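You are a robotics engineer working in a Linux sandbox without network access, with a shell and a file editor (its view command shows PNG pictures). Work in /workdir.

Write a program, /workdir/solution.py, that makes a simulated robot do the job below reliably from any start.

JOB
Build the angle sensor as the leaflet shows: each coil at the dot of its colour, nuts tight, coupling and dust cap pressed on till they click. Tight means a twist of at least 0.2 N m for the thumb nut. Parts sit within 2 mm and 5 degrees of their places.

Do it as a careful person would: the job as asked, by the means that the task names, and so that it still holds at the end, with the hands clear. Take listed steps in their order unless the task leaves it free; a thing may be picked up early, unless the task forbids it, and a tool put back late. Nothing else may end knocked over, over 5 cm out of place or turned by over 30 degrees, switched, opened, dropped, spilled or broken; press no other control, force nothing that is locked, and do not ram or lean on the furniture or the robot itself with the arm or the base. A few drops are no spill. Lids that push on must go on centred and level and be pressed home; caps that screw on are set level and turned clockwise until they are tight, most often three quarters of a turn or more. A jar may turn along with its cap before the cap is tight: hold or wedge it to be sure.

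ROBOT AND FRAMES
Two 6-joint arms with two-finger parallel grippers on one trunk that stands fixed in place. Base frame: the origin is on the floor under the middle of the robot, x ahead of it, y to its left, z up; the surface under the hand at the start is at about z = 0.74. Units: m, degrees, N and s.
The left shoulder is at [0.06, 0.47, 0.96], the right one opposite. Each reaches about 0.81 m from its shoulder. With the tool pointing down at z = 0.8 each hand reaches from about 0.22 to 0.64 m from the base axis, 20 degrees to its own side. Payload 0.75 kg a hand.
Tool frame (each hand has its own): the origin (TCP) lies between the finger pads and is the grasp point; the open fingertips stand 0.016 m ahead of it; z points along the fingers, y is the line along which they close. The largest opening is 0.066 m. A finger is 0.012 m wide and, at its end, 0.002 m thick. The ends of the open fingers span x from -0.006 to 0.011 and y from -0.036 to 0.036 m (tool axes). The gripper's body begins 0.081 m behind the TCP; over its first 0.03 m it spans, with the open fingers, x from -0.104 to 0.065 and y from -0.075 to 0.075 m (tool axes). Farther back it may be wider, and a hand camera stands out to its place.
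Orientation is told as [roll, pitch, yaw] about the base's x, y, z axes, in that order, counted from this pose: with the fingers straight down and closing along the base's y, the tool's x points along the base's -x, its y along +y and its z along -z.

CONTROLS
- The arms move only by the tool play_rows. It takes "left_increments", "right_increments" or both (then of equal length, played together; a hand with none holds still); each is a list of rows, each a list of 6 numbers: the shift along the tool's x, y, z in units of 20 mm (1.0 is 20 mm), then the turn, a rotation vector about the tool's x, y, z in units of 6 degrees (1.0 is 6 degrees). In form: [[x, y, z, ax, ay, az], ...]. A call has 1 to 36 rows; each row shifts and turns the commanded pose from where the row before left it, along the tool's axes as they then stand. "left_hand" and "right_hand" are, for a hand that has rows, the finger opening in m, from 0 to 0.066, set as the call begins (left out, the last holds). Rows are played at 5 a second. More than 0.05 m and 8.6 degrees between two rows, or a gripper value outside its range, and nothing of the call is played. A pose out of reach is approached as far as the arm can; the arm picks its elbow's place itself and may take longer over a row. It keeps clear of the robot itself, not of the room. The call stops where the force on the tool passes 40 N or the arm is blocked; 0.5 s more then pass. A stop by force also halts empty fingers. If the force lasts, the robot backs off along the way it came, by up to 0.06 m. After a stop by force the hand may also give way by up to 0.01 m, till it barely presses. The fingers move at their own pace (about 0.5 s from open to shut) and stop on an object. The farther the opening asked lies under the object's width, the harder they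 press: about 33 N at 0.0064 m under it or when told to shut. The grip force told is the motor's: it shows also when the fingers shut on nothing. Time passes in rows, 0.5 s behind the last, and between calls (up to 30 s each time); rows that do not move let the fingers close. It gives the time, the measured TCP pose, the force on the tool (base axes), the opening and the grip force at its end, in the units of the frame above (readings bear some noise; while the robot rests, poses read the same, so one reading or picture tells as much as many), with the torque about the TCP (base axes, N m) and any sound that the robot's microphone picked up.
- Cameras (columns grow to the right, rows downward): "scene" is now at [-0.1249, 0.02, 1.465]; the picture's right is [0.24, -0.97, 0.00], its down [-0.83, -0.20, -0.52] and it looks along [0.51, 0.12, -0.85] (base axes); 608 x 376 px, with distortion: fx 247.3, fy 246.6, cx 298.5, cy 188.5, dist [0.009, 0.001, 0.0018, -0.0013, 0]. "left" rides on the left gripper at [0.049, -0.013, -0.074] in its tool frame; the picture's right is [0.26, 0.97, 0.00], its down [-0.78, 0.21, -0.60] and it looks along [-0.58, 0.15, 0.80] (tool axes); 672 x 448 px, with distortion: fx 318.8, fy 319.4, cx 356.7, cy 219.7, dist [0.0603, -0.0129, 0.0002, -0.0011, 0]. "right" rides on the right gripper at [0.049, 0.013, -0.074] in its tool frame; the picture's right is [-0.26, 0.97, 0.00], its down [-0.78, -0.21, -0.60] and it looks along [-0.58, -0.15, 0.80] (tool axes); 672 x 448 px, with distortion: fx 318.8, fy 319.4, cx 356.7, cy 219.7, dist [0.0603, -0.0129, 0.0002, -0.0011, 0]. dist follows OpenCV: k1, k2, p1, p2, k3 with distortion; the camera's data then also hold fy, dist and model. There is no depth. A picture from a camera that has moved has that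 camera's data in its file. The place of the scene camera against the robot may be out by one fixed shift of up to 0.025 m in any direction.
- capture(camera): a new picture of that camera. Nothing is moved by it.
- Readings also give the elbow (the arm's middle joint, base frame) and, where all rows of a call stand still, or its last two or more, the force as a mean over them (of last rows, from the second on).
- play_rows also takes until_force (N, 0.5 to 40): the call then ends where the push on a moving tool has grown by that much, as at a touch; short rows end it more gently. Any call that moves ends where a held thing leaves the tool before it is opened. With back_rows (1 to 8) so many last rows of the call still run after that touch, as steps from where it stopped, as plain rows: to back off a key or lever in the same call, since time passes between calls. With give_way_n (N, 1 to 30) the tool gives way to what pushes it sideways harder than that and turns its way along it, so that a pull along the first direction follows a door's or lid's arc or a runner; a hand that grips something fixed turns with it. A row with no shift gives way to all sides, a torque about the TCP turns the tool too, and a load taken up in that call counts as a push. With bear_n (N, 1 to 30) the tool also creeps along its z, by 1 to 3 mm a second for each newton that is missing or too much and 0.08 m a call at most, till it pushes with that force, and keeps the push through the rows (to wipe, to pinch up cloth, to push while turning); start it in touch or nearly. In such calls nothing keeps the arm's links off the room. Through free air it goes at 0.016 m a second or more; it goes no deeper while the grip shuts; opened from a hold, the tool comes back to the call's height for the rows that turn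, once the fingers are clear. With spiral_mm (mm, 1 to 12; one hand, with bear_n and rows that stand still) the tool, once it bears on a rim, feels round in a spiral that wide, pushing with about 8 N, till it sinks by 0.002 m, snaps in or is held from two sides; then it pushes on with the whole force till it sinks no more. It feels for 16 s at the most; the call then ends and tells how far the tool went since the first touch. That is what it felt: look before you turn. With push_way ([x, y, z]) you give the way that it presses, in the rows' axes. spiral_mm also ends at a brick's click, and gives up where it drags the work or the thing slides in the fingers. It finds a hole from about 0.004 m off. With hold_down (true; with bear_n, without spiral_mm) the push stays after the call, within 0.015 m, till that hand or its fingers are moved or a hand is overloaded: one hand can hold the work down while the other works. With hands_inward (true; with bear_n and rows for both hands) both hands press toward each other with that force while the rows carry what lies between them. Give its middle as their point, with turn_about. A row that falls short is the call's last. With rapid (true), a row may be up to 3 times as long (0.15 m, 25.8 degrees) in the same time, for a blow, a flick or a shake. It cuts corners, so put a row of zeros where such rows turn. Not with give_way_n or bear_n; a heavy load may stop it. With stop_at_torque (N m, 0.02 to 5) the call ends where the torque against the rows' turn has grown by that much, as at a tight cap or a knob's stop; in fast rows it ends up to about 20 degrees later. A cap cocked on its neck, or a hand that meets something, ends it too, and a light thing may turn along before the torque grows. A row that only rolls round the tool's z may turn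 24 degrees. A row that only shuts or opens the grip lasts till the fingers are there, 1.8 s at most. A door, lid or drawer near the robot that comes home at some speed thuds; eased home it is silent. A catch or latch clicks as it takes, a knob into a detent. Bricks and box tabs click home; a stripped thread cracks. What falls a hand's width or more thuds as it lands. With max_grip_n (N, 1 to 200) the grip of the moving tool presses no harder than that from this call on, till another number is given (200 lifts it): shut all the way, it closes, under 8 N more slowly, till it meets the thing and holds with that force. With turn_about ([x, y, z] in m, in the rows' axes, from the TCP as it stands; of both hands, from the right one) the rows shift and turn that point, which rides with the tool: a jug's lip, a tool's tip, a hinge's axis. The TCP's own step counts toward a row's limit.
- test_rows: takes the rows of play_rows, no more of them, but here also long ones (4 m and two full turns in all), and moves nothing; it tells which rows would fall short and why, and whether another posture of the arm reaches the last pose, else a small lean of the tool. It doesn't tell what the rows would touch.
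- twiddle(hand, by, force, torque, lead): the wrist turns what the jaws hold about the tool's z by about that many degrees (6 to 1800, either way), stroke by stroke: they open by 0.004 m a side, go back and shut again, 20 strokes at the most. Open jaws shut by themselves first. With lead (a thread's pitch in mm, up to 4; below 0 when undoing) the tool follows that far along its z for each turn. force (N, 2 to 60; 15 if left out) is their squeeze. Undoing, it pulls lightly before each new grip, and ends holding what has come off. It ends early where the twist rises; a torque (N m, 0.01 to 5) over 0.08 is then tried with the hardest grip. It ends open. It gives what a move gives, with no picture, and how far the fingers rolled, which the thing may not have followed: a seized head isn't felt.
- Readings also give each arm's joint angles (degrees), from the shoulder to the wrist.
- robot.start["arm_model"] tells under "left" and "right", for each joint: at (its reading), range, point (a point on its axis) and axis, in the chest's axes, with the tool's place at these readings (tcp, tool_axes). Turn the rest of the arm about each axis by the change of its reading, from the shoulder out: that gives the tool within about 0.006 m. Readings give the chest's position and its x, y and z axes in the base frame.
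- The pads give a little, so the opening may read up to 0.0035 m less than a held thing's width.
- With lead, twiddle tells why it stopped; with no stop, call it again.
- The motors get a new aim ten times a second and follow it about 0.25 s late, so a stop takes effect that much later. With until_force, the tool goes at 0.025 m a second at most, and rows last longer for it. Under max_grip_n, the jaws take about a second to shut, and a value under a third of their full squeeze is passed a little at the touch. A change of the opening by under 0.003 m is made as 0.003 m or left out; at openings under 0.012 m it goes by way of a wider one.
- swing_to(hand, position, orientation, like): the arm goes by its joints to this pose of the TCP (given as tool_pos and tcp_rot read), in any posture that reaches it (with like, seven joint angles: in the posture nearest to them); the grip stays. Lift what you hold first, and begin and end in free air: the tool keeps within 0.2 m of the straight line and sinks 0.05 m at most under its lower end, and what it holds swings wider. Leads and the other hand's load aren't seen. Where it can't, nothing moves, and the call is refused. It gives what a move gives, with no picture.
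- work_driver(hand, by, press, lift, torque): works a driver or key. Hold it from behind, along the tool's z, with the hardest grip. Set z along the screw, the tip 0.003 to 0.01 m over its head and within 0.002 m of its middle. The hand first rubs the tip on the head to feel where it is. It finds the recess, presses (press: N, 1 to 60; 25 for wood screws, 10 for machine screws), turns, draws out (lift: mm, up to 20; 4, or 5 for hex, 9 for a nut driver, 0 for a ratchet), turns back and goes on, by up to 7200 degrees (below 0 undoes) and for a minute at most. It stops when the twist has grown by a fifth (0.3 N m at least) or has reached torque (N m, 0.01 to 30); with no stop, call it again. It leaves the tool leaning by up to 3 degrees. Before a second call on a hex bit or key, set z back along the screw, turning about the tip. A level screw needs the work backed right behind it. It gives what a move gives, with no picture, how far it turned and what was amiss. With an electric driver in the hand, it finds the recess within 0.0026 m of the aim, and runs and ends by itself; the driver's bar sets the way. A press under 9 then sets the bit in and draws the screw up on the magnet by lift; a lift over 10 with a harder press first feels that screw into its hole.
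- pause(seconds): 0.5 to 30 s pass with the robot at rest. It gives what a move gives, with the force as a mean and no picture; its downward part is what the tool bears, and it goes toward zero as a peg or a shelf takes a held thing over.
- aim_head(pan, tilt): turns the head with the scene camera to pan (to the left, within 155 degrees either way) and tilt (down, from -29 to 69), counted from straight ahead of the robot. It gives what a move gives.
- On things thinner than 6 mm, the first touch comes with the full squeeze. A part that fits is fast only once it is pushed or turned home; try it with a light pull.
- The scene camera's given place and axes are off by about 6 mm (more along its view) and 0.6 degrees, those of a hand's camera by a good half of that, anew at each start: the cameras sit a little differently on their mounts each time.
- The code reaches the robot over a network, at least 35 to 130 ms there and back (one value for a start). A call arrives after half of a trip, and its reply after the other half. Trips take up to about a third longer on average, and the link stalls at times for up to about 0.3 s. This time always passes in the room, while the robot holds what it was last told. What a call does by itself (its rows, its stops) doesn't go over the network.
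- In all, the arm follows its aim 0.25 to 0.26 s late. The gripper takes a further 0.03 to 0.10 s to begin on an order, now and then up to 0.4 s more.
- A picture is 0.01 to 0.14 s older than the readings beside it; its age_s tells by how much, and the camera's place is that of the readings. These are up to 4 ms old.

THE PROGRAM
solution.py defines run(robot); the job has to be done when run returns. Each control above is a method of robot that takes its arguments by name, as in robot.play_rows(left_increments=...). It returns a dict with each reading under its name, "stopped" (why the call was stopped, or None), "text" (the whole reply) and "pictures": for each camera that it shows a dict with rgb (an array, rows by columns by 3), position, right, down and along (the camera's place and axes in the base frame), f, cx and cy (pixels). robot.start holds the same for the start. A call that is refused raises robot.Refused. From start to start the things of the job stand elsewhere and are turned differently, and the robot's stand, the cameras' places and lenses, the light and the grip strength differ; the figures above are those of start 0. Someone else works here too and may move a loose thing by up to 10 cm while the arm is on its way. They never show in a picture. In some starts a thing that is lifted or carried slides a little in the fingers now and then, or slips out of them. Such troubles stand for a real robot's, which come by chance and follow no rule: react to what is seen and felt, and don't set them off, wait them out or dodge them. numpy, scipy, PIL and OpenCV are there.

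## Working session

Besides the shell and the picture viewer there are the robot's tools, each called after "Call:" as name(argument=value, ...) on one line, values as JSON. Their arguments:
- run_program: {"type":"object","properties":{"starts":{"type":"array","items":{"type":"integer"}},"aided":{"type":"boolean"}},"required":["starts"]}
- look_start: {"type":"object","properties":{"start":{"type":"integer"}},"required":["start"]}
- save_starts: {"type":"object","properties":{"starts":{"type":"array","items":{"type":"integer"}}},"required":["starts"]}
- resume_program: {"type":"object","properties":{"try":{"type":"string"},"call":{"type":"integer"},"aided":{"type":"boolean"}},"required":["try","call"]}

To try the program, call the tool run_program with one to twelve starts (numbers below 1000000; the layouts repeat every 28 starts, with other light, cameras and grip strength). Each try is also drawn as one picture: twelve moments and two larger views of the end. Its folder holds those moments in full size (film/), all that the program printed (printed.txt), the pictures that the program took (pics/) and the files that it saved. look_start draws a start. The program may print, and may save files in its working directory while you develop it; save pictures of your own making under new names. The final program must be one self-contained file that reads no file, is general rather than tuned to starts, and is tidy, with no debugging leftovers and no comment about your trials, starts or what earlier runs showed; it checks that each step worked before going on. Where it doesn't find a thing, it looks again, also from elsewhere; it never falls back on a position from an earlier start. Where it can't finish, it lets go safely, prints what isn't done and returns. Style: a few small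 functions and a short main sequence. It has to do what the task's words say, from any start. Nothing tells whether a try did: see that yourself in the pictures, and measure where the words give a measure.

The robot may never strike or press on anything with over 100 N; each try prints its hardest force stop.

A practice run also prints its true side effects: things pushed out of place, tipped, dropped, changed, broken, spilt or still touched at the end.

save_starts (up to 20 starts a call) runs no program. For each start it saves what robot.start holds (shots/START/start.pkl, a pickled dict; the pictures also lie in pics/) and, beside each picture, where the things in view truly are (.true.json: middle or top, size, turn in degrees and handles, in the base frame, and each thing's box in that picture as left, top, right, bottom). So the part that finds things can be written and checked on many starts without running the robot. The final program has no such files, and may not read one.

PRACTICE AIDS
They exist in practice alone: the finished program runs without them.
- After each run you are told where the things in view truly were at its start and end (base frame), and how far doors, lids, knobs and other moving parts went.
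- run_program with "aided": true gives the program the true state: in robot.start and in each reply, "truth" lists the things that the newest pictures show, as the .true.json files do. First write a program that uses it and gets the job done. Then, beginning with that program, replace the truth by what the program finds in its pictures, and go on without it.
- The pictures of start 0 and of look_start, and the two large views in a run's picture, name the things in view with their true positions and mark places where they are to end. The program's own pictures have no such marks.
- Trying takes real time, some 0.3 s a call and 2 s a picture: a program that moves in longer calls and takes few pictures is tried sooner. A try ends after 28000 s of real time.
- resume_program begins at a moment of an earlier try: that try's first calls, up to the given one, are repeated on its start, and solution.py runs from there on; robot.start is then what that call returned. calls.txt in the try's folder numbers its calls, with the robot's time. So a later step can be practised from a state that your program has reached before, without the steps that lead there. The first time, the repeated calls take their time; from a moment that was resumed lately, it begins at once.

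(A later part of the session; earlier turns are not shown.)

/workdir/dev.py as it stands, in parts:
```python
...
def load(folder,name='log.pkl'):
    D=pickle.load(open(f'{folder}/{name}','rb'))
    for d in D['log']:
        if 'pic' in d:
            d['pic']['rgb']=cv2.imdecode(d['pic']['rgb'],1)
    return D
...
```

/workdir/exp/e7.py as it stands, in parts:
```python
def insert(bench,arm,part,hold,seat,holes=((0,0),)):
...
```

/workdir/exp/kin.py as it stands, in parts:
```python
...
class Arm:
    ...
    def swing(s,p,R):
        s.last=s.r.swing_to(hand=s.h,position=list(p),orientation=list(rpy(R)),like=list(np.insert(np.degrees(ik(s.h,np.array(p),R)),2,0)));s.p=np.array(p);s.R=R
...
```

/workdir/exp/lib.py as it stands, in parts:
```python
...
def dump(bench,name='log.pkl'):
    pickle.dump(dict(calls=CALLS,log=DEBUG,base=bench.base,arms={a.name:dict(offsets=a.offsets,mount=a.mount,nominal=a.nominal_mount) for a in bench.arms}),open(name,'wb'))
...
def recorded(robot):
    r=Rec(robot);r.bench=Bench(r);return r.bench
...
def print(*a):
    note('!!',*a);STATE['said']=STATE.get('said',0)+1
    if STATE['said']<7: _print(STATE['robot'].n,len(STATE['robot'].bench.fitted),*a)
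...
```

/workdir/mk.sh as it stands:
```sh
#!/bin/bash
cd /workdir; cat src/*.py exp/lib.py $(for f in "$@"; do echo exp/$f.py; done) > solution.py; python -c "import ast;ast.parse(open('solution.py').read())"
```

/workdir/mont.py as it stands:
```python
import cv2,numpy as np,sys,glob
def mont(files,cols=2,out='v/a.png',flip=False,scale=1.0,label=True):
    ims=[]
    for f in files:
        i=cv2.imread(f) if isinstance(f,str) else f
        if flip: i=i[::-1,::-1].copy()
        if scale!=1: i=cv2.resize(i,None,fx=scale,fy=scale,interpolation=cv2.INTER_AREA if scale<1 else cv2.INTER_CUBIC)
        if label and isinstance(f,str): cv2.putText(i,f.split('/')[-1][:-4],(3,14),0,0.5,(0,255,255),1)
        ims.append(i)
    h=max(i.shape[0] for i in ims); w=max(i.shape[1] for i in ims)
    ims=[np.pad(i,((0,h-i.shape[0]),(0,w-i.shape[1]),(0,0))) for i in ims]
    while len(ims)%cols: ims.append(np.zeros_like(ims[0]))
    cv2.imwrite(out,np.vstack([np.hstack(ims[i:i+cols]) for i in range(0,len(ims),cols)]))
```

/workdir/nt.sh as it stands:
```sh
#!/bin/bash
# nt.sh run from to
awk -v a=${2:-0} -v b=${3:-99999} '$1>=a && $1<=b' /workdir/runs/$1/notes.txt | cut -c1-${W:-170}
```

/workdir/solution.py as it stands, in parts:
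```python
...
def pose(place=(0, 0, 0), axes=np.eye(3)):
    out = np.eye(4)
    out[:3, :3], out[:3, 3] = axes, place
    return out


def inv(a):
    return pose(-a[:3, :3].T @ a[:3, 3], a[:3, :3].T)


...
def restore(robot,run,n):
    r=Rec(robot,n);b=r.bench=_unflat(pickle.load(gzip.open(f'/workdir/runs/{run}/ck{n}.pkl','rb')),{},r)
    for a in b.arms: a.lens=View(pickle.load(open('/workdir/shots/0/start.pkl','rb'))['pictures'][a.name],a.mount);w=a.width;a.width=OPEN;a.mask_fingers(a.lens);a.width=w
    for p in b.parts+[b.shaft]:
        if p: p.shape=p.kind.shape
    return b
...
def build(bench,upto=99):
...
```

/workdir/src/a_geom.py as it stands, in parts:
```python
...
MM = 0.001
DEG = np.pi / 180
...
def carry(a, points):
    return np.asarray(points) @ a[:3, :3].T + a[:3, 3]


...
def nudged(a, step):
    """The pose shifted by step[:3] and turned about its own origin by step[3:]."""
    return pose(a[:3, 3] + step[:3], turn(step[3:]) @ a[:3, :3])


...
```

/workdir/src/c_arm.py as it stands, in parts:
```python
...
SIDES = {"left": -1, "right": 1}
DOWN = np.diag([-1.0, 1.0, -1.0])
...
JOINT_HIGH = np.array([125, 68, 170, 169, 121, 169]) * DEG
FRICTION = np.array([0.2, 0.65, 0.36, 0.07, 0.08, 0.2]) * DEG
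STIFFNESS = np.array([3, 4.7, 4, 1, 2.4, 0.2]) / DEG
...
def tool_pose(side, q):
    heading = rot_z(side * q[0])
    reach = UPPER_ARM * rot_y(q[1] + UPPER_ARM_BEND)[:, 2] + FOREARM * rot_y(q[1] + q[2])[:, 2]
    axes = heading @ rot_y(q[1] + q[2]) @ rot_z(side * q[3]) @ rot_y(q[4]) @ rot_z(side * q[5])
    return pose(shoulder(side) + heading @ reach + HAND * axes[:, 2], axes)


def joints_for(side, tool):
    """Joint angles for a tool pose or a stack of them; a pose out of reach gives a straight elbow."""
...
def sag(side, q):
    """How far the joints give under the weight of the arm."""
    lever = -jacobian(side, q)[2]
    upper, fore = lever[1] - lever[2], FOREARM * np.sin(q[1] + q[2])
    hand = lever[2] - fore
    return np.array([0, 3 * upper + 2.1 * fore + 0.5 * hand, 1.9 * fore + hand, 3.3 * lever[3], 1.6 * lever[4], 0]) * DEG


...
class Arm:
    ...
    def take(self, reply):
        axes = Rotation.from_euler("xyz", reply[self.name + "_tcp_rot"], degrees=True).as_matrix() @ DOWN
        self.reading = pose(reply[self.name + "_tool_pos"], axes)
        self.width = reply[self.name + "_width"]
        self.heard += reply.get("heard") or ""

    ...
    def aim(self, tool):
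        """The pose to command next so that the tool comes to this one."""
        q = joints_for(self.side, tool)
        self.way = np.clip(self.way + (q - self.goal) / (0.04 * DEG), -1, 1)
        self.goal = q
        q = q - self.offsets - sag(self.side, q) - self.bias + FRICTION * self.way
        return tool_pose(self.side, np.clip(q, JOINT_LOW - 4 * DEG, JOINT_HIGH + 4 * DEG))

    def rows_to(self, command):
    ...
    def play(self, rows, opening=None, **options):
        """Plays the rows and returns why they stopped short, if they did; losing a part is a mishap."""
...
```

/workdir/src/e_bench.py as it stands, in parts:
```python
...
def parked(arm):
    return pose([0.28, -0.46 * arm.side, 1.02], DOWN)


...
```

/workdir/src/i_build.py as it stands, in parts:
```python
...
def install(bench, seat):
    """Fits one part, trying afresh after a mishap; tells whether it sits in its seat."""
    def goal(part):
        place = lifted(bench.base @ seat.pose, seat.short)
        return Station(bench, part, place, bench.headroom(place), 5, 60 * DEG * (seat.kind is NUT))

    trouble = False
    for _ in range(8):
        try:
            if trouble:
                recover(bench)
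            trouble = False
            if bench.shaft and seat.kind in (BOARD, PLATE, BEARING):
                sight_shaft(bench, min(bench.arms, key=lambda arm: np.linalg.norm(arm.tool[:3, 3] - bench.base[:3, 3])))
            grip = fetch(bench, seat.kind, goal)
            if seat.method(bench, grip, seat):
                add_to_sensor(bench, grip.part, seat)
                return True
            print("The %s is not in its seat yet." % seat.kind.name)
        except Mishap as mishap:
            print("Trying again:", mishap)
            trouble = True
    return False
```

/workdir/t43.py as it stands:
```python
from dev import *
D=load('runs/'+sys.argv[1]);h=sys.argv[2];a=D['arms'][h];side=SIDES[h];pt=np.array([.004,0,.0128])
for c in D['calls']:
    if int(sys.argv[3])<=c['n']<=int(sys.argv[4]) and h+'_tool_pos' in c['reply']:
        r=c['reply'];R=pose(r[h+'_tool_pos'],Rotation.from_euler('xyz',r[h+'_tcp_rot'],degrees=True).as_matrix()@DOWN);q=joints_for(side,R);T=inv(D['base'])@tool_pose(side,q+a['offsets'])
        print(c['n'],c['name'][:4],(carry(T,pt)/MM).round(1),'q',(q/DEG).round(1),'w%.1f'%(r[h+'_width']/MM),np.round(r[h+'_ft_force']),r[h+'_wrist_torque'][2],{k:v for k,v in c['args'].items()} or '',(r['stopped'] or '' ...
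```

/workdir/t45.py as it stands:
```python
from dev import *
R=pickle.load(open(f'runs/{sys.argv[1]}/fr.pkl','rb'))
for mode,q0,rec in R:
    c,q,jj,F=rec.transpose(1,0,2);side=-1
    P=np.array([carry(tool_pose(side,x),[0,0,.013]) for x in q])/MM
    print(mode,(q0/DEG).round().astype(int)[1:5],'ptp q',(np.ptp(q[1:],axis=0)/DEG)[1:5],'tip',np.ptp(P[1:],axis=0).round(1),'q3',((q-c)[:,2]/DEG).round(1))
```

```bash
cd /workdir && python t45.py $(ls runs | tail -1)
```

```text
0 [60 32 10 50] ptp q [0.   0.01 0.   0.02] tip [0.  0.  0.1] q3 [2.5 2.5 2.5 2.5 2.5 2.5 2.5 2.5 2.5 2.5]
1 [60 32 10 50] ptp q [0. 0. 0. 0.] tip [0. 0. 0.] q3 [2.5 2.5 2.5 2.5 2.5 2.5 2.5 2.5 2.5 2.5]
2 [60 32 10 50] ptp q [0.1  0.32 0.11 0.32] tip [0.2 0.2 0.6] q3 [0.5 0.5 0.5 0.6 0.6 0.6 0.7 0.8 0.8 0.8]
3 [60 32 10 50] ptp q [0.17 0.66 0.17 0.56] tip [0.8 0.5 2.9] q3 [0.8 0.8 0.8 0.8 0.3 0.3 0.3 0.3 0.7 0.9]
0 [58 36 10 50] ptp q [0. 0. 0. 0.] tip [0. 0. 0.] q3 [0.8 0.8 0.8 0.8 0.8 0.8 0.8 0.8 0.8 0.8]
1 [58 36 10 50] ptp q [0.01 0.01 0.   0.01] tip [0.  0.  0.1] q3 [0.8 0.8 0.8 0.8 0.8 0.8 0.8 0.8 0.8 0.8]
2 [58 36 10 50] ptp q [0.08 0.63 0.22 0.72] tip [1.2 0.9 3.8] q3 [1.4 1.5 1.5 1.5 0.9 1.  1.  1.  1.  1. ]
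3 [58 36 10 50] ptp q [0.05 0.12 0.01 0.07] tip [0.1 0.1 0.1] q3 [0.9 0.9 0.9 0.8 0.8 0.8 0.8 0.8 0.8 0.8]
0 [56 40 10 50] ptp q [0. 0. 0. 0.] tip [0. 0. 0.] q3 [0.6 0.6 0.6 0.6 0.6 0.6 0.6 0.6 0.6 0.6]
1 [56 40 10 50] ptp q [0. 0. 0. 0.] tip [0. 0. 0.] q3 [0.6 0.6 0.6 0.6 0.6 0.6 0.6 0.6 0.6 0.6]
2 [56 40 10 50] ptp q [0. 0. 0. 0.] tip [0. 0. 0.] q3 [1.1 1.1 1.1 1.1 1.1 1.1 1.1 1.1 1.1 1.1]
3 [56 40 10 50] ptp q [0.15 0.36 0.11 0.22] tip [0.9 0.8 1.2] q3 [1.5 1.6 1.6 1.6 1.6 1.6 1.2 1.3 1.4 1.4]
0 [52 45 10 50] ptp q [0. 0. 0. 0.] tip [0. 0. 0.] q3 [0.5 0.5 0.5 0.5 0.5 0.5 0.5 0.5 0.5 0.5]
1 [52 45 10 50] ptp q [0. 0. 0. 0.] tip [0. 0. 0.] q3 [0.5 0.5 0.5 0.5 0.5 0.5 0.5 0.5 0.5 0.5]
2 [52 45 10 50] ptp q [0.08 0.05 0.07 0.2 ] tip [0.5 0.3 1. ] q3 [0.7 0.9 0.9 0.9 0.9 0.9 0.9 0.9 0.9 0.9]
3 [52 45 10 50] ptp q [0.04 0.09 0.11 0.16] tip [0.4 0.2 0.2] q3 [0.9 0.8 0.9 0.9 0.9 0.9 0.9 0.8 0.8 0.8]
0 [48 52 10 50] ptp q [0. 0. 0. 0.] tip [0. 0. 0.] q3 [0.9 0.9 0.9 0.9 0.9 0.9 0.9 0.9 0.9 0.9]
1 [48 52 10 50] ptp q [0. 0. 0. 0.] tip [0. 0. 0.] q3 [0.9 0.9 0.9 0.9 0.9 0.9 0.9 0.9 0.9 0.9]
2 [48 52 10 50] ptp q [0.19 0.32 0.04 0.23] tip [0.7 0.3 0.3] q3 [0.9 0.9 0.8 0.8 1.1 1.1 1.1 1.  1.  1. ]
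3 [48 52 10 50] ptp q [0.01 0.03 0.07 0.05] tip [0.  0.  0.1] q3 [1. 1. 1. 1. 1. 1. 1. 1. 1. 1.]
0 [44 60 10 50] ptp q [0. 0. 0. 0.] tip [0. 0. 0.] q3 [0.8 0.8 0.8 0.8 0.8 0.8 0.8 0.8 0.8 0.8]
1 [44 60 10 50] ptp q [0. 0. 0. 0.] tip [0. 0. 0.] q3 [0.8 0.8 0.8 0.8 0.8 0.8 0.8 0.8 0.8 0.8]
2 [44 60 10 50] ptp q [0. 0. 0. 0.] tip [0. 0. 0.] q3 [0.9 0.9 0.9 0.9 0.9 0.9 0.9 0.9 0.9 0.9]
3 [44 60 10 50] ptp q [0.08 0.2  0.02 0.11] tip [0.4 0.1 0.2] q3 [1.  1.  1.  1.  1.  1.1 1.1 1.1 1.1 1.1]
0 [34 75 10 50] ptp q [0. 0. 0. 0.] tip [0. 0. 0.] q3 [0.4 0.4 0.4 0.4 0.4 0.4 0.4 0.4 0.4 0.4]
1 [34 75 10 50] ptp q [0. 0. 0. 0.] tip [0. 0. 0.] q3 [0.4 0.4 0.4 0.4 0.4 0.4 0.4 0.4 0.4 0.4]
2 [34 75 10 50] ptp q [0.01 0.01 0.   0.01] tip [0.  0.  0.1] q3 [0.5 0.4 0.4 0.4 0.4 0.4 0.4 0.4 0.4 0.4]
3 [34 75 10 50] ptp q [0.1  0.16 0.04 0.08] tip [0.4 0.2 0.1] q3 [0.4 0.4 0.4 0.4 0.6 0.6 0.6 0.6 0.6 0.6]
0 [46 52 10 85] ptp q [0. 0. 0. 0.] tip [0. 0. 0.] q3 [1.8 1.8 1.8 1.8 1.8 1.8 1.8 1.8 1.8 1.8]
1 [46 52 10 85] ptp q [0. 0. 0. 0.] tip [0. 0. 0.] q3 [1.8 1.8 1.8 1.8 1.8 1.8 1.8 1.8 1.8 1.8]
2 [46 52 10 85] ptp q [0.12 0.21 0.02 0.18] tip [0.4 0.1 0.5] q3 [1.5 1.5 1.3 1.3 1.3 1.3 1.3 1.3 1.4 1.4]
3 [46 52 10 85] ptp q [0.16 0.58 0.07 0.4 ] tip [1.9 0.6 1.4] q3 [1.4 1.4 1.4 0.8 1.  1.  1.  1.  0.8 0.8]
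0 [52 40 10 85] ptp q [0. 0. 0. 0.] tip [0. 0. 0.] q3 [0.3 0.3 0.3 0.3 0.3 0.3 0.3 0.3 0.3 0.3]
1 [52 40 10 85] ptp q [0. 0. 0. 0.] tip [0. 0. 0.] q3 [0.3 0.3 0.3 0.3 0.3 0.3 0.3 0.3 0.3 0.3]
2 [52 40 10 85] ptp q [0.1  0.38 0.04 0.27] tip [1.  0.3 1. ] q3 [0.2 0.2 0.2 0.2 0.2 0.2 0.4 0.4 0.5 0.5]
3 [52 40 10 85] ptp q [0.1  0.33 0.05 0.32] tip [1.3 0.5 0.8] q3 [0.8 0.6 0.7 0.7 0.6 0.5 0.6 0.5 0.4 0.5]
```

```bash
cd /workdir && cat > exp/e20.py <<'E'
def run(robot):
    bench=recorded(robot);out=[];rng=np.random.default_rng(1)
    for arm in bench.arms: arm.swing(parked(arm))
    arm=bench.arms[0]
    for q3,q5 in ((36,50),(45,50),(55,50),(75,60)):
            q0=np.array([-20,0,q3,10,q5,10])*DEG
            for q2 in range(66,-40,-2):
                q0[1]=q2*DEG
                if tool_pose(arm.side,q0)[2,3]>0.90: break
            for mode in range(7):
              qa=joints_for(arm.side,arm.command);rows=[]
              arm.swing(tool_pose(arm.side,q0));c=arm.command
              rec=[]
              for k in range(14):
                d=rng.normal(size=6)*np.r_[[.4*MM]*3,[.06*DEG]*3]*[1,1,1,mode!=1,mode!=1,mode!=1];t=nudged(c,d)
                if mode==6:
                    arm.take(bench.robot.swing_to(hand=arm.name,position=t[:3,3].tolist(),orientation=Rotation.from_matrix(t[:3,:3]@DOWN).as_euler("xyz",degrees=True).tolist(),like=np.insert(joints_for(arm.side,t)/DEG,2,0).tolist()));arm.command=t
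                else: arm.play(arm.rows_to(t)+[[0,.01,0,0,0,0],[0,-.01,0,0,0,0]]*2*(mode==2),**{3:dict(until_force=40),4:dict(give_way_n=30),5:dict(rapid=True)}.get(mode,{}))
                r=CALLS[-1]['reply']
                rec.append((joints_for(arm.side,arm.command),joints_for(arm.side,arm.reading),np.delete(r[arm.name+'_joint angles'],2)*DEG,np.r_[r[arm.name+'_ft_force'],r[arm.name+'_wrist_torque']]))
              out.append((mode,q0,np.array(rec)))
    pickle.dump(out,open('fr.pkl','wb'))
E
./mk.sh e20; cat > t45.py <<'E'
from dev import *
R=pickle.load(open(f'runs/{sys.argv[1]}/fr.pkl','rb'))
for mode,q0,rec in R:
    c,q,jj,F=rec.transpose(1,0,2);side=-1
    P=np.array([carry(tool_pose(side,x),[0,0,.013])-carry(tool_pose(side,y),[0,0,.013]) for x,y in zip(q,c)])/MM
    print(mode,(q0/DEG).round().astype(int)[1:5],'sd q',(np.std((q-c)[1:],axis=0)/DEG)[1:5],'tip',np.std(P[1:],axis=0).round(1),'q5',((q-c)[:,4]/DEG).round(1))
E
```

```text
(no output)
```

Call:
run_program(starts=[0])

```text
start 0: the program ran to its end; ended at 371 s after 422 calls; force stops 0; side effects: none; picture: runs/041_start0/film.png
truly, at the start (base frame, m): coil middle [0.328, 0.26, 0.759], turned 67.0 degrees; coil middle [0.262, 0.366, 0.753], turned -124.0 degrees; coil middle [0.266, 0.177, 0.759], turned -90.0 degrees; coil middle [0.418, 0.148, 0.753], turned 80.0 degrees; coil middle [0.247, 0.225, 0.753], turned 107.0 degrees; coil middle [0.317, 0.411, 0.753], turned -1.0 degrees; ball bearing middle [0.517, -0.137, 0.745], turned -89.0 degrees; ball bearing middle [0.573, -0.11, 0.745], turned 113.0 degrees; magnet shaft middle [0.578, 0.025, 0.779], turned -77.0 degrees; spacer middle [0.544, 0.114, 0.759], turned -112.0 degrees; spacer middle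 [0.472, -0.169, 0.759], turned 136.0 degrees; spacer middle [0.612, 0.326, 0.759], turned 155.0 degrees; round circuit board middle [0.302, -0.296, 0.763], turned -155.0 degrees; end plate middle [0.491, -0.318, 0.751], turned 96.0 degrees; thumb nut middle [0.273, 0.082, 0.747], turned -62.0 degrees; thumb nut middle [0.241, 0.006, 0.747], turned -85.0 degrees
truly, at the end (base frame, m): coil middle [0.328, 0.26, 0.759], turned 67.0 degrees; coil middle [0.262, 0.366, 0.753], turned -124.0 degrees; coil middle [0.266, 0.177, 0.759], turned -90.0 degrees; coil middle [0.418, 0.148, 0.753], turned 80.0 degrees; coil middle [0.247, 0.225, 0.753], turned 107.0 degrees; coil middle [0.317, 0.411, 0.753], turned -1.0 degrees; ball bearing middle [0.517, -0.137, 0.745], turned -89.0 degrees; ball bearing middle [0.573, -0.11, 0.745], turned 113.0 degrees; magnet shaft middle [0.578, 0.025, 0.779], turned -77.0 degrees; spacer middle [0.544, 0.114, 0.759], turned -112.0 degrees; spacer middle [0.472, -0.169, 0.759], turned 136.0 degrees; spacer middle [0.612, 0.326, 0.759], turned 155.0 degrees; round circuit board middle [0.302, -0.296, 0.763], turned -155.0 degrees; end plate middle [0.491, -0.318, 0.751], turned 96.0 degrees; thumb nut middle [0.273, 0.082, 0.747], turned -62.0 degrees; thumb nut middle [0.241, 0.006, 0.747], turned -85.0 degrees
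```

```bash
cd /workdir && python t45.py $(ls runs | tail -1)
```

```text
0 [56 36 10 50] sd q [0.21 0.39 0.15 0.27] tip [0.7 0.4 0.8] q5 [ 0.   0.4  0.5 -0.   0.5 -0.1  0.1 -0.2 -0.3  0.1 -0.2 -0.2 -0.   0.2]
1 [56 36 10 50] sd q [0.14 0.29 0.05 0.15] tip [0.4 0.3 0.5] q5 [0.1 0.1 0.3 0.1 0.  0.3 0.3 0.5 0.1 0.2 0.1 0.1 0.5 0.2]
2 [56 36 10 50] sd q [0.18 0.38 0.15 0.29] tip [0.3 0.5 1.5] q5 [-0.2 -0.4  0.3  0.5 -0.3  0.4  0.5  0.1  0.2  0.5  0.5  0.3 -0.2  0.3]
3 [56 36 10 50] sd q [0.2  0.38 0.09 0.23] tip [0.4 0.3 0.4] q5 [ 0.2  0.5  0.1  0.7  0.   0.3  0.6  0.   0.2  0.1  0.4  0.3  0.3 -0.1]
4 [56 36 10 50] sd q [0.14 0.33 0.11 0.2 ] tip [0.5 0.3 0.9] q5 [ 0.4  0.4  0.1 -0.1  0.5  0.2  0.3  0.5  0.5  0.3  0.6  0.4  0.5  0.1]
5 [56 36 10 50] sd q [0.14 0.27 0.09 0.23] tip [0.3 0.3 1. ] q5 [ 0.3  0.  -0.1 -0.1  0.2  0.3  0.1  0.2  0.4  0.2  0.1  0.4  0.1  0.8]
6 [56 36 10 50] sd q [0.21 0.37 0.1  0.16] tip [0.5 0.5 0.7] q5 [0.4 0.3 0.2 0.2 0.8 0.2 0.3 0.4 0.3 0.2 0.3 0.1 0.4 0.2]
0 [50 45 10 50] sd q [0.12 0.21 0.12 0.17] tip [0.5 0.5 0.5] q5 [-0.1 -0.1 -0.5 -0.5 -0.1 -0.4 -0.1 -0.2 -0.2 -0.1 -0.2 -0.4 -0.1  0. ]
1 [50 45 10 50] sd q [0.19 0.36 0.05 0.15] tip [0.7 0.6 1.3] q5 [ 0.1 -0.  -0.1 -0.1  0.1 -0.2 -0.3 -0.4 -0.5 -0.3 -0.2 -0.3 -0.2 -0.2]
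2 [50 45 10 50] sd q [0.13 0.26 0.24 0.28] tip [0.5 1.2 1.2] q5 [-0.3 -0.1 -0.  -0.2  0.3  0.6  0.2  0.7  0.3  0.7  0.7  0.5  0.2  0.4]
3 [50 45 10 50] sd q [0.17 0.32 0.13 0.11] tip [0.8 0.6 1.1] q5 [0.4 0.3 0.2 0.4 0.4 0.3 0.3 0.2 0.3 0.2 0.3 0.6 0.4 0.2]
4 [50 45 10 50] sd q [0.18 0.34 0.13 0.23] tip [0.5 0.5 1.4] q5 [ 0.2  0.4 -0.   0.3  0.2  0.4  0.2  0.5  0.4 -0.1  0.4  0.2 -0.1 -0.3]
5 [50 45 10 50] sd q [0.19 0.37 0.12 0.19] tip [0.6 0.3 0.4] q5 [ 0.  -0.  -0.5 -0.2 -0.4 -0.1 -0.4  0.   0.2 -0.1 -0.2 -0.5 -0.1 -0.3]
6 [50 45 10 50] sd q [0.14 0.35 0.15 0.18] tip [0.5 0.6 1.2] q5 [-0.  -0.3 -0.2 -0.1 -0.1  0.3  0.1  0.2  0.2  0.   0.   0.4  0.   0.3]
0 [44 55 10 50] sd q [0.13 0.25 0.1  0.17] tip [0.5 0.5 0.3] q5 [-0.6 -0.3  0.1 -0.1  0.   0.  -0.   0.   0.   0.4  0.2  0.2  0.4 -0.1]
1 [44 55 10 50] sd q [0.11 0.22 0.04 0.1 ] tip [0.5 0.5 0.5] q5 [ 0.2  0.1 -0.  -0.1  0.2 -0.  -0.1  0.   0.1  0.  -0.  -0.1  0.2 -0. ]
2 [44 55 10 50] sd q [0.14 0.27 0.16 0.15] tip [0.7 0.4 0.4] q5 [ 0.1  0.2  0.   0.2 -0.2  0.1  0.2  0.3  0.1 -0.2 -0.   0.2  0.1  0. ]
3 [44 55 10 50] sd q [0.1  0.24 0.14 0.2 ] tip [0.6 0.4 0.7] q5 [-0.  -0.  -0.   0.1  0.2  0.5  0.2  0.2  0.3 -0.1 -0.   0.4 -0.1 -0.2]
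4 [44 55 10 50] sd q [0.12 0.23 0.12 0.15] tip [0.4 0.4 0.4] q5 [ 0.1  0.1  0.5  0.3  0.1  0.3  0.3  0.2 -0.   0.4  0.1  0.4  0.1  0.5]
5 [44 55 10 50] sd q [0.13 0.27 0.15 0.16] tip [0.6 0.4 0.4] q5 [ 0.4  0.6  0.3  0.3  0.2  0.4  0.3  0.3 -0.1  0.2  0.2  0.3  0.3  0.1]
6 [44 55 10 50] sd q [0.11 0.22 0.13 0.13] tip [0.6 0.5 1. ] q5 [-0.1  0.1  0.4  0.4  0.2  0.2  0.2  0.2  0.3  0.3 -0.1  0.2  0.3  0.4]
0 [32 75 10 60] sd q [0.08 0.11 0.07 0.07] tip [0.3 0.5 0.3] q5 [0.1 0.1 0.1 0.2 0.2 0.2 0.1 0.3 0.2 0.3 0.3 0.2 0.2 0.2]
1 [32 75 10 60] sd q [0.08 0.19 0.05 0.12] tip [0.6 0.3 0.4] q5 [ 0.3  0.2  0.2  0.2  0.2 -0.1  0.2  0.3  0.   0.2  0.3  0.3  0.1  0.3]
2 [32 75 10 60] sd q [0.1  0.18 0.09 0.15] tip [0.5 0.2 0.3] q5 [ 0.   0.2  0.3  0.2  0.1  0.1 -0.  -0.1  0.   0.   0.2  0.4  0.4  0.1]
3 [32 75 10 60] sd q [0.08 0.14 0.08 0.1 ] tip [0.4 0.3 0.3] q5 [0.1 0.2 0.1 0.1 0.4 0.2 0.3 0.2 0.2 0.4 0.2 0.4 0.2 0.2]
4 [32 75 10 60] sd q [0.09 0.17 0.09 0.12] tip [0.5 0.4 0.5] q5 [ 0.2  0.1  0.3  0.1  0.2  0.3  0.3  0.2  0.3 -0.1  0.3  0.2  0.1  0. ]
5 [32 75 10 60] sd q [0.14 0.2  0.07 0.12] tip [0.8 0.3 0.6] q5 [0.2 0.4 0.4 0.5 0.3 0.4 0.1 0.2 0.3 0.1 0.3 0.2 0.2 0.2]
6 [32 75 10 60] sd q [0.08 0.18 0.07 0.13] tip [0.6 0.3 0.4] q5 [ 0.2  0.3 -0.  -0.   0.1  0.1  0.2  0.2  0.4  0.2  0.3  0.1  0.2  0.3]
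```

```bash
cd /workdir && python t43.py 036_start6 right 564 592; python t43.py 036_start6 right 666 676
```

```text
565 play [-40.3   8.3  88.4] q [53.4 59.5 39.6  3.2 42.5 -5.3] w16.5 [12. 16. -1.] 0.07  
566 play [-40.7   7.7  87.7] q [53.6 59.  40.7  2.4 41.6 -5.2] w16.5 [-2. -4.  3.] 0.05  
567 play [-41.9   6.7  87.7] q [53.5 59.1 40.2  3.  42.8 -5.1] w16.5 [-4. -6.  5.] 0.0  
568 play [-43.    6.4  72.2] q [53.5 60.7 39.7  3.1 42.6 -4.7] w17.1 [ 8. 12.  4.] -0.07  
569 play [-46.5   2.2  65.1] q [53.5 60.1 41.9  3.4 41.9 -5.4] w16.8 [ 9. 12.  2.] -0.08  
570 play [-45.7   2.3  65.2] q [53.4 60.2 41.7  3.7 41.9 -5.5] w16.8 [ 8. 12.  2.] -0.13  
571 play [-44.4   2.1  65.2] q [53.4 60.3 41.6  3.1 41.8 -4.8] w16.5 [ 9. 14.  1.] -0.04  
572 play [-47.    0.1  65.3] q [53.3 59.3 43.3  4.  41.3 -5.9] w16.5 [ 8. 12.  2.] -0.11  
573 play [-43.    3.3  65.2] q [53.3 61.  40.2  3.3 42.5 -4.9] w16.5 [10. 15.  0.] -0.05  
574 play [-44.7   2.8  66. ] q [53.5 60.8 40.1  2.7 43.2 -4.8] w16.5 [ 9. 12. -4.] -0.04  
576 play [-41.6   5.4  85.4] q [53.5 61.3 35.4  2.  47.5 -1.8] w16.5 [-11. -16.  -0.] 0.06  
577 play [-41.8   4.3  81.9] q [53.5 61.7 35.1  1.9 47.9 -1.7] w16.5 [2. 1. 2.] 0.05  
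578 play [-41.3   4.8  77.8] q [53.5 62.2 34.9  1.9 47.7 -1.7] w16.5 [5. 6. 1.] 0.07  
579 play [-43.8   4.1  72.9] q [53.6 62.1 35.9  1.8 47.2 -1.3] w16.5 [ 9. 13. -1.] -0.04  
580 play [-45.   -1.3  67. ] q [53.4 60.7 39.6  2.2 45.1 -2.2] w16.5 [11. 16. -3.] -0.05  
581 play [-42.3   2.9  73.8] q [53.5 61.8 36.2  1.6 47.  -1.1] w16.5 [ 9. 12. -2.] -0.04  
582 play [-46.9  -1.1  70.6] q [53.7 59.9 40.7  1.6 44.7 -1. ] w16.5 [10. 13. -1.] -0.06  
583 play [-43.8   1.4  73.4] q [53.3 61.  37.9  2.7 46.1 -3.1] w16.5 [ 7. 11. -1.] -0.03  
584 play [-46.4   3.2  73.5] q [53.7 61.  38.   2.1 46.  -1.6] w16.5 [ 6. 10. -2.] -0.07  
585 play [-42.6   6.7  88.4] q [53.6 61.3 34.7  1.9 48.1 -1.7] w16.5 [-10. -13.  -0.] -0.07  
587 play [-40.3   6.8  86.5] q [53.9 59.7 39.1  0.3 43.4  0.7] w16.5 [12. 16. -1.] 0.1  
588 play [-41.    6.3  86.7] q [53.9 59.7 39.  -0.  43.8  1.7] w16.5 [-4. -6.  5.] 0.07  
589 play [-40.6   6.5  86.4] q [53.9 59.9 38.7  0.3 43.9  1.2] w16.5 [-4. -4. 10.] -0.04  
590 play [-46.1  -0.8  56. ] q [53.8 60.9 41.4  0.9 42.6  1.4] w16.5 [11. 14. -1.] 0.07  
591 play [-44.9   0.7  44.8] q [53.9 62.1 41.5  0.4 40.9  1.5] w16.8 [-3. -5.  9.] -0.1  
667 play [ 3.7  4.2 87.7] q [ 52.9  61.5  39.7 -12.5  32.6  18.6] w41.2 [ 4.  4. -6.] 0.07  
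668 play [ 2.7  2.6 85.8] q [ 52.9  61.5  39.8 -12.3  33.3  18.3] w41.2 [-3. -5. -3.] -0.06  
669 play [ 3.2  3.4 86.9] q [ 52.9  61.5  39.8 -12.3  32.9  17.6] w41.2 [-4. -4. -1.] -0.12  
670 play [ 4.4  2.7 78.6] q [ 52.9  62.5  39.2 -13.2  32.9  19.2] w41.2 [ 8. 13. -4.] -0.12  
671 play [ 0.  2. 74.] q [ 53.   61.8  41.4 -12.6  31.6  17.9] w41.2 [10. 15. -5.] -0.06  
672 play [ 0.2 -1.1 76.7] q [ 52.8  60.6  43.3 -12.7  30.6  17.8] w41.2 [ 9. 13. -4.] -0.01  
673 play [ 6.3  7.5 89.7] q [ 53.1  62.6  37.6 -13.3  33.1  19.1] w41.2 [11. 13.  0.] -0.07  
674 play [-2.9 -1.4 76.9] q [ 53.2  59.9  44.8 -14.1  30.   19.8] w41.2 [ 6.  8. -3.] 0.0  
675 play [ 0.3 -0.2 76. ] q [ 52.7  60.8  43.1 -11.7  30.5  16.9] w41.2 [10. 15. -4.] -0.08  
676 play [ 4.6  4.9 95. ] q [ 53.   61.   39.7 -12.8  32.6  18.1] w41.2 [-10. -15.   0.] 0.07  
```

```bash
cd /workdir && python - <<'E'
s=open('src/c_arm.py').read()
s=s.replace("FRICTION = np.array([0.2, 0.65, 0.36, 0.07, 0.08, 0.2]) * DEG","FRICTION, FRICTION_PER_SAG = np.array([0.2, 0.1, 0.04, 0.04, 0.06, 0.15]) * DEG, 0.55")
s=s.replace("""        q = q - self.offsets - sag(self.side, q) - self.bias + FRICTION * self.way
""","""        give = sag(self.side, q)
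        q = q - self.offsets - give - self.bias + (FRICTION + FRICTION_PER_SAG * abs(give)) * self.way
""")
open('src/c_arm.py','w').write(s)
E
cat > exp/res.py <<'E'
def run(robot):
    run_,n,upto=open('/workdir/exp/res.txt').read().split()
    bench=restore(robot,run_,int(n));build(bench,int(upto))
E
sed -i 's/    for _ in range(8):\n        try:/XX/' src/i_build.py; echo "036_start6 597 13" > exp/res.txt; ./mk.sh res; python - <<'E'
s=open('/workdir/solution.py').read().replace("    for _ in range(8):\n        try:","    for _ in range(1):\n        try:");open('/workdir/solution.py','w').write(s)
E
cat > t43.py <<'E'
from dev import *
D=load('runs/'+sys.argv[1]);h=sys.argv[2];a=D['arms'][h];side=SIDES[h];pt=np.array([.004,0,.0128])
f=lambda v,n=1:str(np.round(v,n).tolist()).replace(', ',' ').replace('.0 ',' ' if n==0 else '.0 ')
for c in D['calls']:
    if int(sys.argv[3])<=c['n']<=int(sys.argv[4]) and h+'_tool_pos' in c['reply']:
        r=c['reply'];R=pose(r[h+'_tool_pos'],Rotation.from_euler('xyz',r[h+'_tcp_rot'],degrees=True).as_matrix()@DOWN);q=joints_for(side,R);T=inv(D['base'])@tool_pose(side,q+a['offsets'])
        s=c.get('arms',{}).get(h);x=''
        if s and len(sys.argv)>5: x='cmd-q %s way %s bias %s'%(f(((joints_for(side,s['command'])-q+sag(side,q))/DEG)[[1,2,4]]),f(s['way'][[1,2,4]],0),f(s['bias'][[1,2,4]]/DEG))
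        print(c['n'],f(carry(T,pt)/MM),'q',f(q/DEG),'w%.1f'%(r[h+'_width']/MM),f(r[h+'_ft_force'],0),r[h+'_wrist_torque'][2],x,{k:v for k,v in c['args'].items()} or '',(r['stopped'] or '')[:40])
E
ls runs/036_start6 | head -30 | tr '\n' ' '
```

```text
calls.txt ck1274.pkl ck144.pkl ck176.pkl ck197.pkl ck234.pkl ck257.pkl ck297.pkl ck322.pkl ck471.pkl ck495.pkl ck521.pkl ck542.pkl ck597.pkl ck80.pkl film.png log.pkl notes.txt printed.txt solution.py 
```

Call:
resume_program(try="036_start6", call=597, aided=true)

```text
start 6: the program ran to its end; ended at 1119 s after 91 calls; force stops 0; side effects: as plate is still touched; picture: runs/042_start6/film.png
truly, at the start (base frame, m): coil middle [0.528, 0.26, 0.753], turned 57.0 degrees; coil middle [0.462, 0.484, 0.753], turned 149.0 degrees; coil middle [0.409, 0.299, 0.759], turned -87.0 degrees; coil middle [0.43, 0.231, 0.752], turned 0.0 degrees; coil middle [0.38, 0.381, 0.759], turned 11.0 degrees; coil middle [0.431, 0.388, 0.759], turned -30.0 degrees; ball bearing middle [0.337, 0.156, 0.745], turned 87.0 degrees; ball bearing middle [0.395, 0.021, 0.745], turned 114.0 degrees; magnet shaft middle [0.569, 0.277, 0.759], turned -172.0 degrees; spacer middle [0.375, 0.503, 0.759], turned -112.0 degrees; spacer middle [0.525, 0.429, 0.759], turned -147.0 degrees; spacer middle [0.411, 0.19, 0.759], turned -159.0 degrees; round circuit board middle [0.38, -0.185, 0.763], turned -88.0 degrees; end plate middle [0.616, -0.218, 0.751], turned 7.0 degrees; thumb nut middle [0.323, 0.237, 0.747], turned -53.0 degrees; thumb nut middle [0.417, -0.045, 0.747], turned -65.0 degrees
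truly, at the end (base frame, m): coil middle [0.52, 0.06, 0.773], turned -47.0 degrees; coil middle [0.555, 0.08, 0.773], turned 132.0 degrees; coil middle [0.555, 0.12, 0.773], turned -103.0 degrees; coil middle [0.52, 0.14, 0.773], turned 134.0 degrees; coil middle [0.485, 0.12, 0.773], turned 89.0 degrees; coil middle [0.486, 0.08, 0.773], turned 93.0 degrees; ball bearing middle [0.337, 0.156, 0.745], turned 87.0 degrees; magnet shaft middle [0.522, 0.096, 0.801], turned -120.0 degrees; spacer middle [0.58, 0.1, 0.779], turned -101.0 degrees; spacer middle [0.49, 0.048, 0.779], turned -126.0 degrees; spacer middle [0.49, 0.152, 0.779], turned -40.0 degrees; round circuit board middle [0.52, 0.099, 0.811], turned -90.0 degrees; end plate middle [0.266, -0.464, 1.001], turned -126.0 degrees; thumb nut middle [0.323, 0.237, 0.747], turned -53.0 degrees; thumb nut middle [0.417, -0.045, 0.747], turned -65.0 degrees; thumb nut middle [0.362, 0.09, 0.747], turned -152.0 degrees
687 12 Trying again: the end plate does not go in
FAILED 12 end plate
fitted 12 cpu 11
```

```bash
cd /workdir && python t43.py 042_start6 right 626 660 v; ./nt.sh 042_start6 626 660 | grep -v sensor;  python - <<'E'
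import pickle
s=pickle.load(open('/workdir/shots/0/start.pkl','rb'))
print([(j['range']) for j in s['arm_model']['right']['joints']] if 'joints' in s['arm_model']['right'] else s['arm_model']['right'])
E
```

```text
626 [6.0 1.0 104.9] q [52.5 64.5 28.4 -9.1 44.9 14.1] w41.2 [-11 -14 -1.0] 0.02 cmd-q [-1.8 4.6 -3.2] way [1 -1 -1.0] bias [0.2 -0.3 -0.3]  
627 [12.0 2.8 116.1] q [52.5 63.5 29.7 -11.1 42.2 16.2] w41.2 [13 17 -2.0] 0.03 cmd-q [-4.2 6.4 -3.6] way [-1 1 -1.0] bias [2.0 -2.0 2.0]  
629 [5.9 7.5 114.2] q [53.0 63.1 30.9 -10.4 41.1 16.3] w41.2 [9 13 -4.0] -0.05 cmd-q [-3.7 5.4 -2.9] way [-1 1 -1.0] bias [2.0 -2.0 2.0]  
630 [5.0 7.6 114.5] q [53.0 62.6 31.7 -10.3 40.6 15.8] w41.2 [11 17 -4.0] -0.06 cmd-q [-3.2 4.4 -2.2] way [-1 1 -1.0] bias [2.0 -2.0 2.0]  
631 [5.9 7.4 117.2] q [53.0 62.6 31.4 -10.8 40.8 16.1] w41.2 [13 16 -4.0] -0.01 cmd-q [-3.2 4.8 -2.5] way [-1 1 -1.0] bias [2.0 -2.0 2.0]  
632 [5.8 7.3 95.0] q [52.9 63.4 34.1 -11.0 37.2 16.8] w41.2 [1 3 0.0] 0.02 cmd-q [-1.0 3.9 -1.8] way [1 1 -1.0] bias [2.0 -2.0 2.0]  
633 [5.1 3.9 90.0] q [52.9 63.6 34.1 -11.6 38.2 17.4] w41.2 [4 3 -5.0] 0.11 cmd-q [-2.8 4.1 -2.0] way [-1 1 1.0] bias [1.9 -2.0 1.5]  
635 [5.2 8.5 96.9] q [52.9 63.6 33.4 -10.4 37.7 16.2] w41.2 [10 15 -4.0] -0.03 cmd-q [-3.1 5.0 -2.7] way [-1 1 -1.0] bias [2.0 -2.0 2.0]  
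636 [6.1 5.5 92.2] q [53.0 63.2 34.9 -11.9 36.8 17.6] w41.2 [14 18 -5.0] 0.06 cmd-q [-2.8 3.5 -1.7] way [-1 1 -1.0] bias [2.0 -2.0 2.0]  
637 [3.4 2.7 86.0] q [52.9 63.5 34.8 -11.2 38.2 16.8] w41.2 [-6 -9 -1.0] -0.02 cmd-q [-0.8 3.5 -2.1] way [1 1 1.0] bias [1.8 -2.0 1.5]  
638 [4.0 3.6 75.8] q [52.8 64.7 34.3 -10.8 37.5 16.9] w41.2 [1 2 -4.0] -0.1 cmd-q [-3.3 4.9 -3.0] way [-1 1 -1.0] bias [1.8 -2.0 2.0]  
639 [2.4 4.3 75.8] q [53.0 64.1 35.6 -11.2 36.3 17.2] w41.2 [11 16 -4.0] -0.13 cmd-q [-3.2 4.7 -2.4] way [-1 1 -1.0] bias [1.8 -2.0 2.0]  
640 [1.0 2.0 73.6] q [53.0 63.5 37.3 -11.7 35.8 17.9] w41.2 [12 17 -6.0] -0.12 cmd-q [-3.0 3.9 -2.2] way [-1 1 -1.0] bias [1.8 -2.0 2.0]  
641 [3.3 2.3 75.8] q [52.9 63.7 36.5 -11.5 35.9 17.4] w41.2 [12 17 -4.0] -0.04 cmd-q [-2.9 4.0 -2.1] way [-1 1 -1.0] bias [1.8 -2.0 2.0]  
642 [0.5 0.8 75.4] q [52.8 62.6 38.7 -10.8 34.9 16.9] w41.2 [12 17 -6.0] -0.09 cmd-q [-2.8 3.8 -2.2] way [-1 1 -1.0] bias [1.8 -2.0 2.0]  
643 [1.5 2.3 74.8] q [52.9 63.6 36.7 -11.1 36.2 17.6] w41.2 [11 19 -5.0] -0.04 cmd-q [-2.8 3.8 -2.3] way [-1 1 -1.0] bias [1.8 -2.0 2.0]  
644 [5.4 6.6 95.4] q [53.0 63.7 33.2 -11.0 38.4 17.3] w41.2 [-3 -4 -6.0] -0.03 cmd-q [-3.1 4.1 -2.7] way [-1 -1 1.0] bias [1.8 -2.0 2.0]  
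646 [6.6 6.0 91.9] q [52.9 63.1 35.4 -12.0 36.0 17.3] w41.2 [14 18 -5.0] -0.04 cmd-q [-3.1 4.3 -2.2] way [-1 1 -1.0] bias [2.0 -2.0 2.0]  
647 [6.2 5.7 91.5] q [52.9 63.0 35.6 -12.0 36.0 17.6] w41.2 [7 8 -5.0] 0.09 cmd-q [-3.0 4.0 -2.1] way [-1 1 -1.0] bias [2.0 -2.0 2.0]  
648 [5.3 6.6 93.2] q [53.1 63.1 35.0 -12.1 36.6 18.0] w41.2 [13 17 -4.0] 0.02 cmd-q [-3.1 4.6 -2.5] way [-1 1 0.0] bias [2.0 -2.0 2.0]  
649 [0.2 4.6 78.0] q [53.2 63.2 37.2 -11.9 35.4 18.6] w41.2 [-4 -7 -4.0] 0.0 cmd-q [-2.9 4.1 -2.6] way [-1 1 -1.0] bias [2.0 -2.0 2.0]  
650 [2.8 0.7 77.9] q [52.9 62.3 39.2 -12.3 34.0 18.4] w41.2 [7 10 -5.0] -0.08 cmd-q [-2.8 3.7 -2.1] way [-1 1 -1.0] bias [2.0 -2.0 2.0]  
651 [2.7 3.7 77.6] q [53.0 63.4 37.0 -11.7 35.2 18.0] w41.2 [8 12 -5.0] -0.1 cmd-q [-2.7 3.6 -2.1] way [-1 1 -1.0] bias [2.0 -2.0 2.0]  
652 [0.8 2.2 79.1] q [53.1 62.2 39.1 -12.7 34.2 18.9] w41.2 [11 15 -4.0] -0.02 cmd-q [-3.1 4.6 -2.6] way [-1 1 -1.0] bias [2.0 -2.0 2.0]  
653 [2.8 1.5 75.7] q [52.8 62.8 38.6 -11.4 34.2 17.3] w41.2 [13 18 -5.0] -0.09 cmd-q [-3.0 3.9 -2.2] way [-1 1 -1.0] bias [2.0 -2.0 2.0]  
654 [2.2 3.4 78.1] q [53.0 63.1 37.5 -11.8 35.1 18.3] w41.2 [6 9 -5.0] -0.04 cmd-q [-3.0 4.3 -2.5] way [-1 1 -1.0] bias [2.0 -2.0 2.0]  
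655 [7.1 7.0 99.7] q [53.0 63.2 33.8 -11.8 37.5 17.7] w41.2 [-4 -4 -5.0] -0.05 cmd-q [-3.3 4.9 -3.1] way [-1 -1 1.0] bias [2.0 -2.0 2.0]  
657 [4.0 7.9 91.6] q [53.2 62.9 35.9 -12.5 35.5 18.8] w41.2 [13 18 -5.0] -0.07 cmd-q [-3.1 4.2 -2.2] way [-1 1 -1.0] bias [2.0 -2.0 2.0]  
658 [3.7 7.2 90.8] q [53.2 63.0 35.7 -12.2 36.0 18.0] w41.2 [5 7 -5.0] -0.03 cmd-q [-3.2 4.4 -2.5] way [-1 1 -0.0] bias [2.0 -2.0 2.0]  
659 [6.2 5.6 92.3] q [53.0 62.8 35.9 -12.5 35.7 18.1] w41.2 [9 12 -5.0] 0.03 cmd-q [-3.1 4.3 -2.5] way [-1 1 -1.0] bias [2.0 -2.0 2.0]  
660 [2.6 -1.9 76.2] q [52.9 61.7 40.7 -13.5 33.3 19.8] w41.2 [12 16 -5.0] 0.03 cmd-q [-2.7 3.3 -2.0] way [-1 1 -1.0] bias [2.0 -2.0 2.0]  
628 held 0.65 292 [0.1,-0.0,0.0,-0.1,0.1,-0.0]
634 held 0.66 292 [-0.0,-0.0,0.0,0.0,-0.0,-0.0]
638  peck 0 [3.0,0.3] -0.2 dz 0.7
639  peck 1 [2.3,1.8] 0.1 dz 0.7
640  peck 2 [-0.3,0.7] -0.2 dz -1.4
641  peck 3 [1.8,-0.4] -0.1 dz 0.7
642  peck 4 [-1.4,0.1] 0.2 dz 0.3
643  peck 5 [0.2,0.8] -0.3 dz -0.3
645 held 0.64 293 [0.1,-0.0,-0.2,-0.2,0.6,-0.1]
649  peck 6 [0.3,3.4] -0.2 dz 3.0
650  peck 7 [0.5,-1.3] -0.1 dz 2.8
651  peck 8 [2.0,1.2] -0.0 dz 2.5
652  peck 9 [-0.3,1.1] -0.2 dz 4.0
653  peck 10 [0.9,-0.6] 0.4 dz 0.6
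654  peck 11 [1.4,1.3] -0.2 dz 3.0
656 held 0.65 292 [0.1,0.0,-0.0,-0.0,0.2,-0.0]
660  peck 12 [-1.2,-3.4] -0.5 dz 1.1
{'at': [51.81, 15.98, 0.0, 80.47, 0.05, 85.01, 51.38], 'range': [[-175.0, 175.0], [-104.0, 70.0], [0.0, 0.0], [2.0, 178.0], [-175.0, 175.0], [-105.0, 126.0], [-175.0, 175.0]], 'point': [[0.06, -0.47, -0.0481], [0.06, -0.47, 0.0], [0.06, -0.47, 0.0], [0.1465, -0.3601, 0.272], [0.2693, -0.2039, 0.2496], [0.3308, -0.1258, 0.2383], [0.3291, -0.1278, 0.1336]], 'axis': [[0.0, 0.0, 1.0], [-0.7859, 0.6183, 0.0], [0.0, 0.0, 0.0], [-0.7859, 0.6183, 0.0], [0.6144, 0.781, -0.1122], [-0.7859, 0.6184, 0.0008], [-0.0163, -0.0195, -0.9997]], 'slides': [False, False, False, False, False, False, False], 'tcp': [0.3276, -0.1297, 0.0387], 'tool_axes': [[-0.9999, -0.0065, 0.0157], [-0.0068, 0.9998, -0.0194], [-0.0155, -0.0195, -0.9997]]}
```

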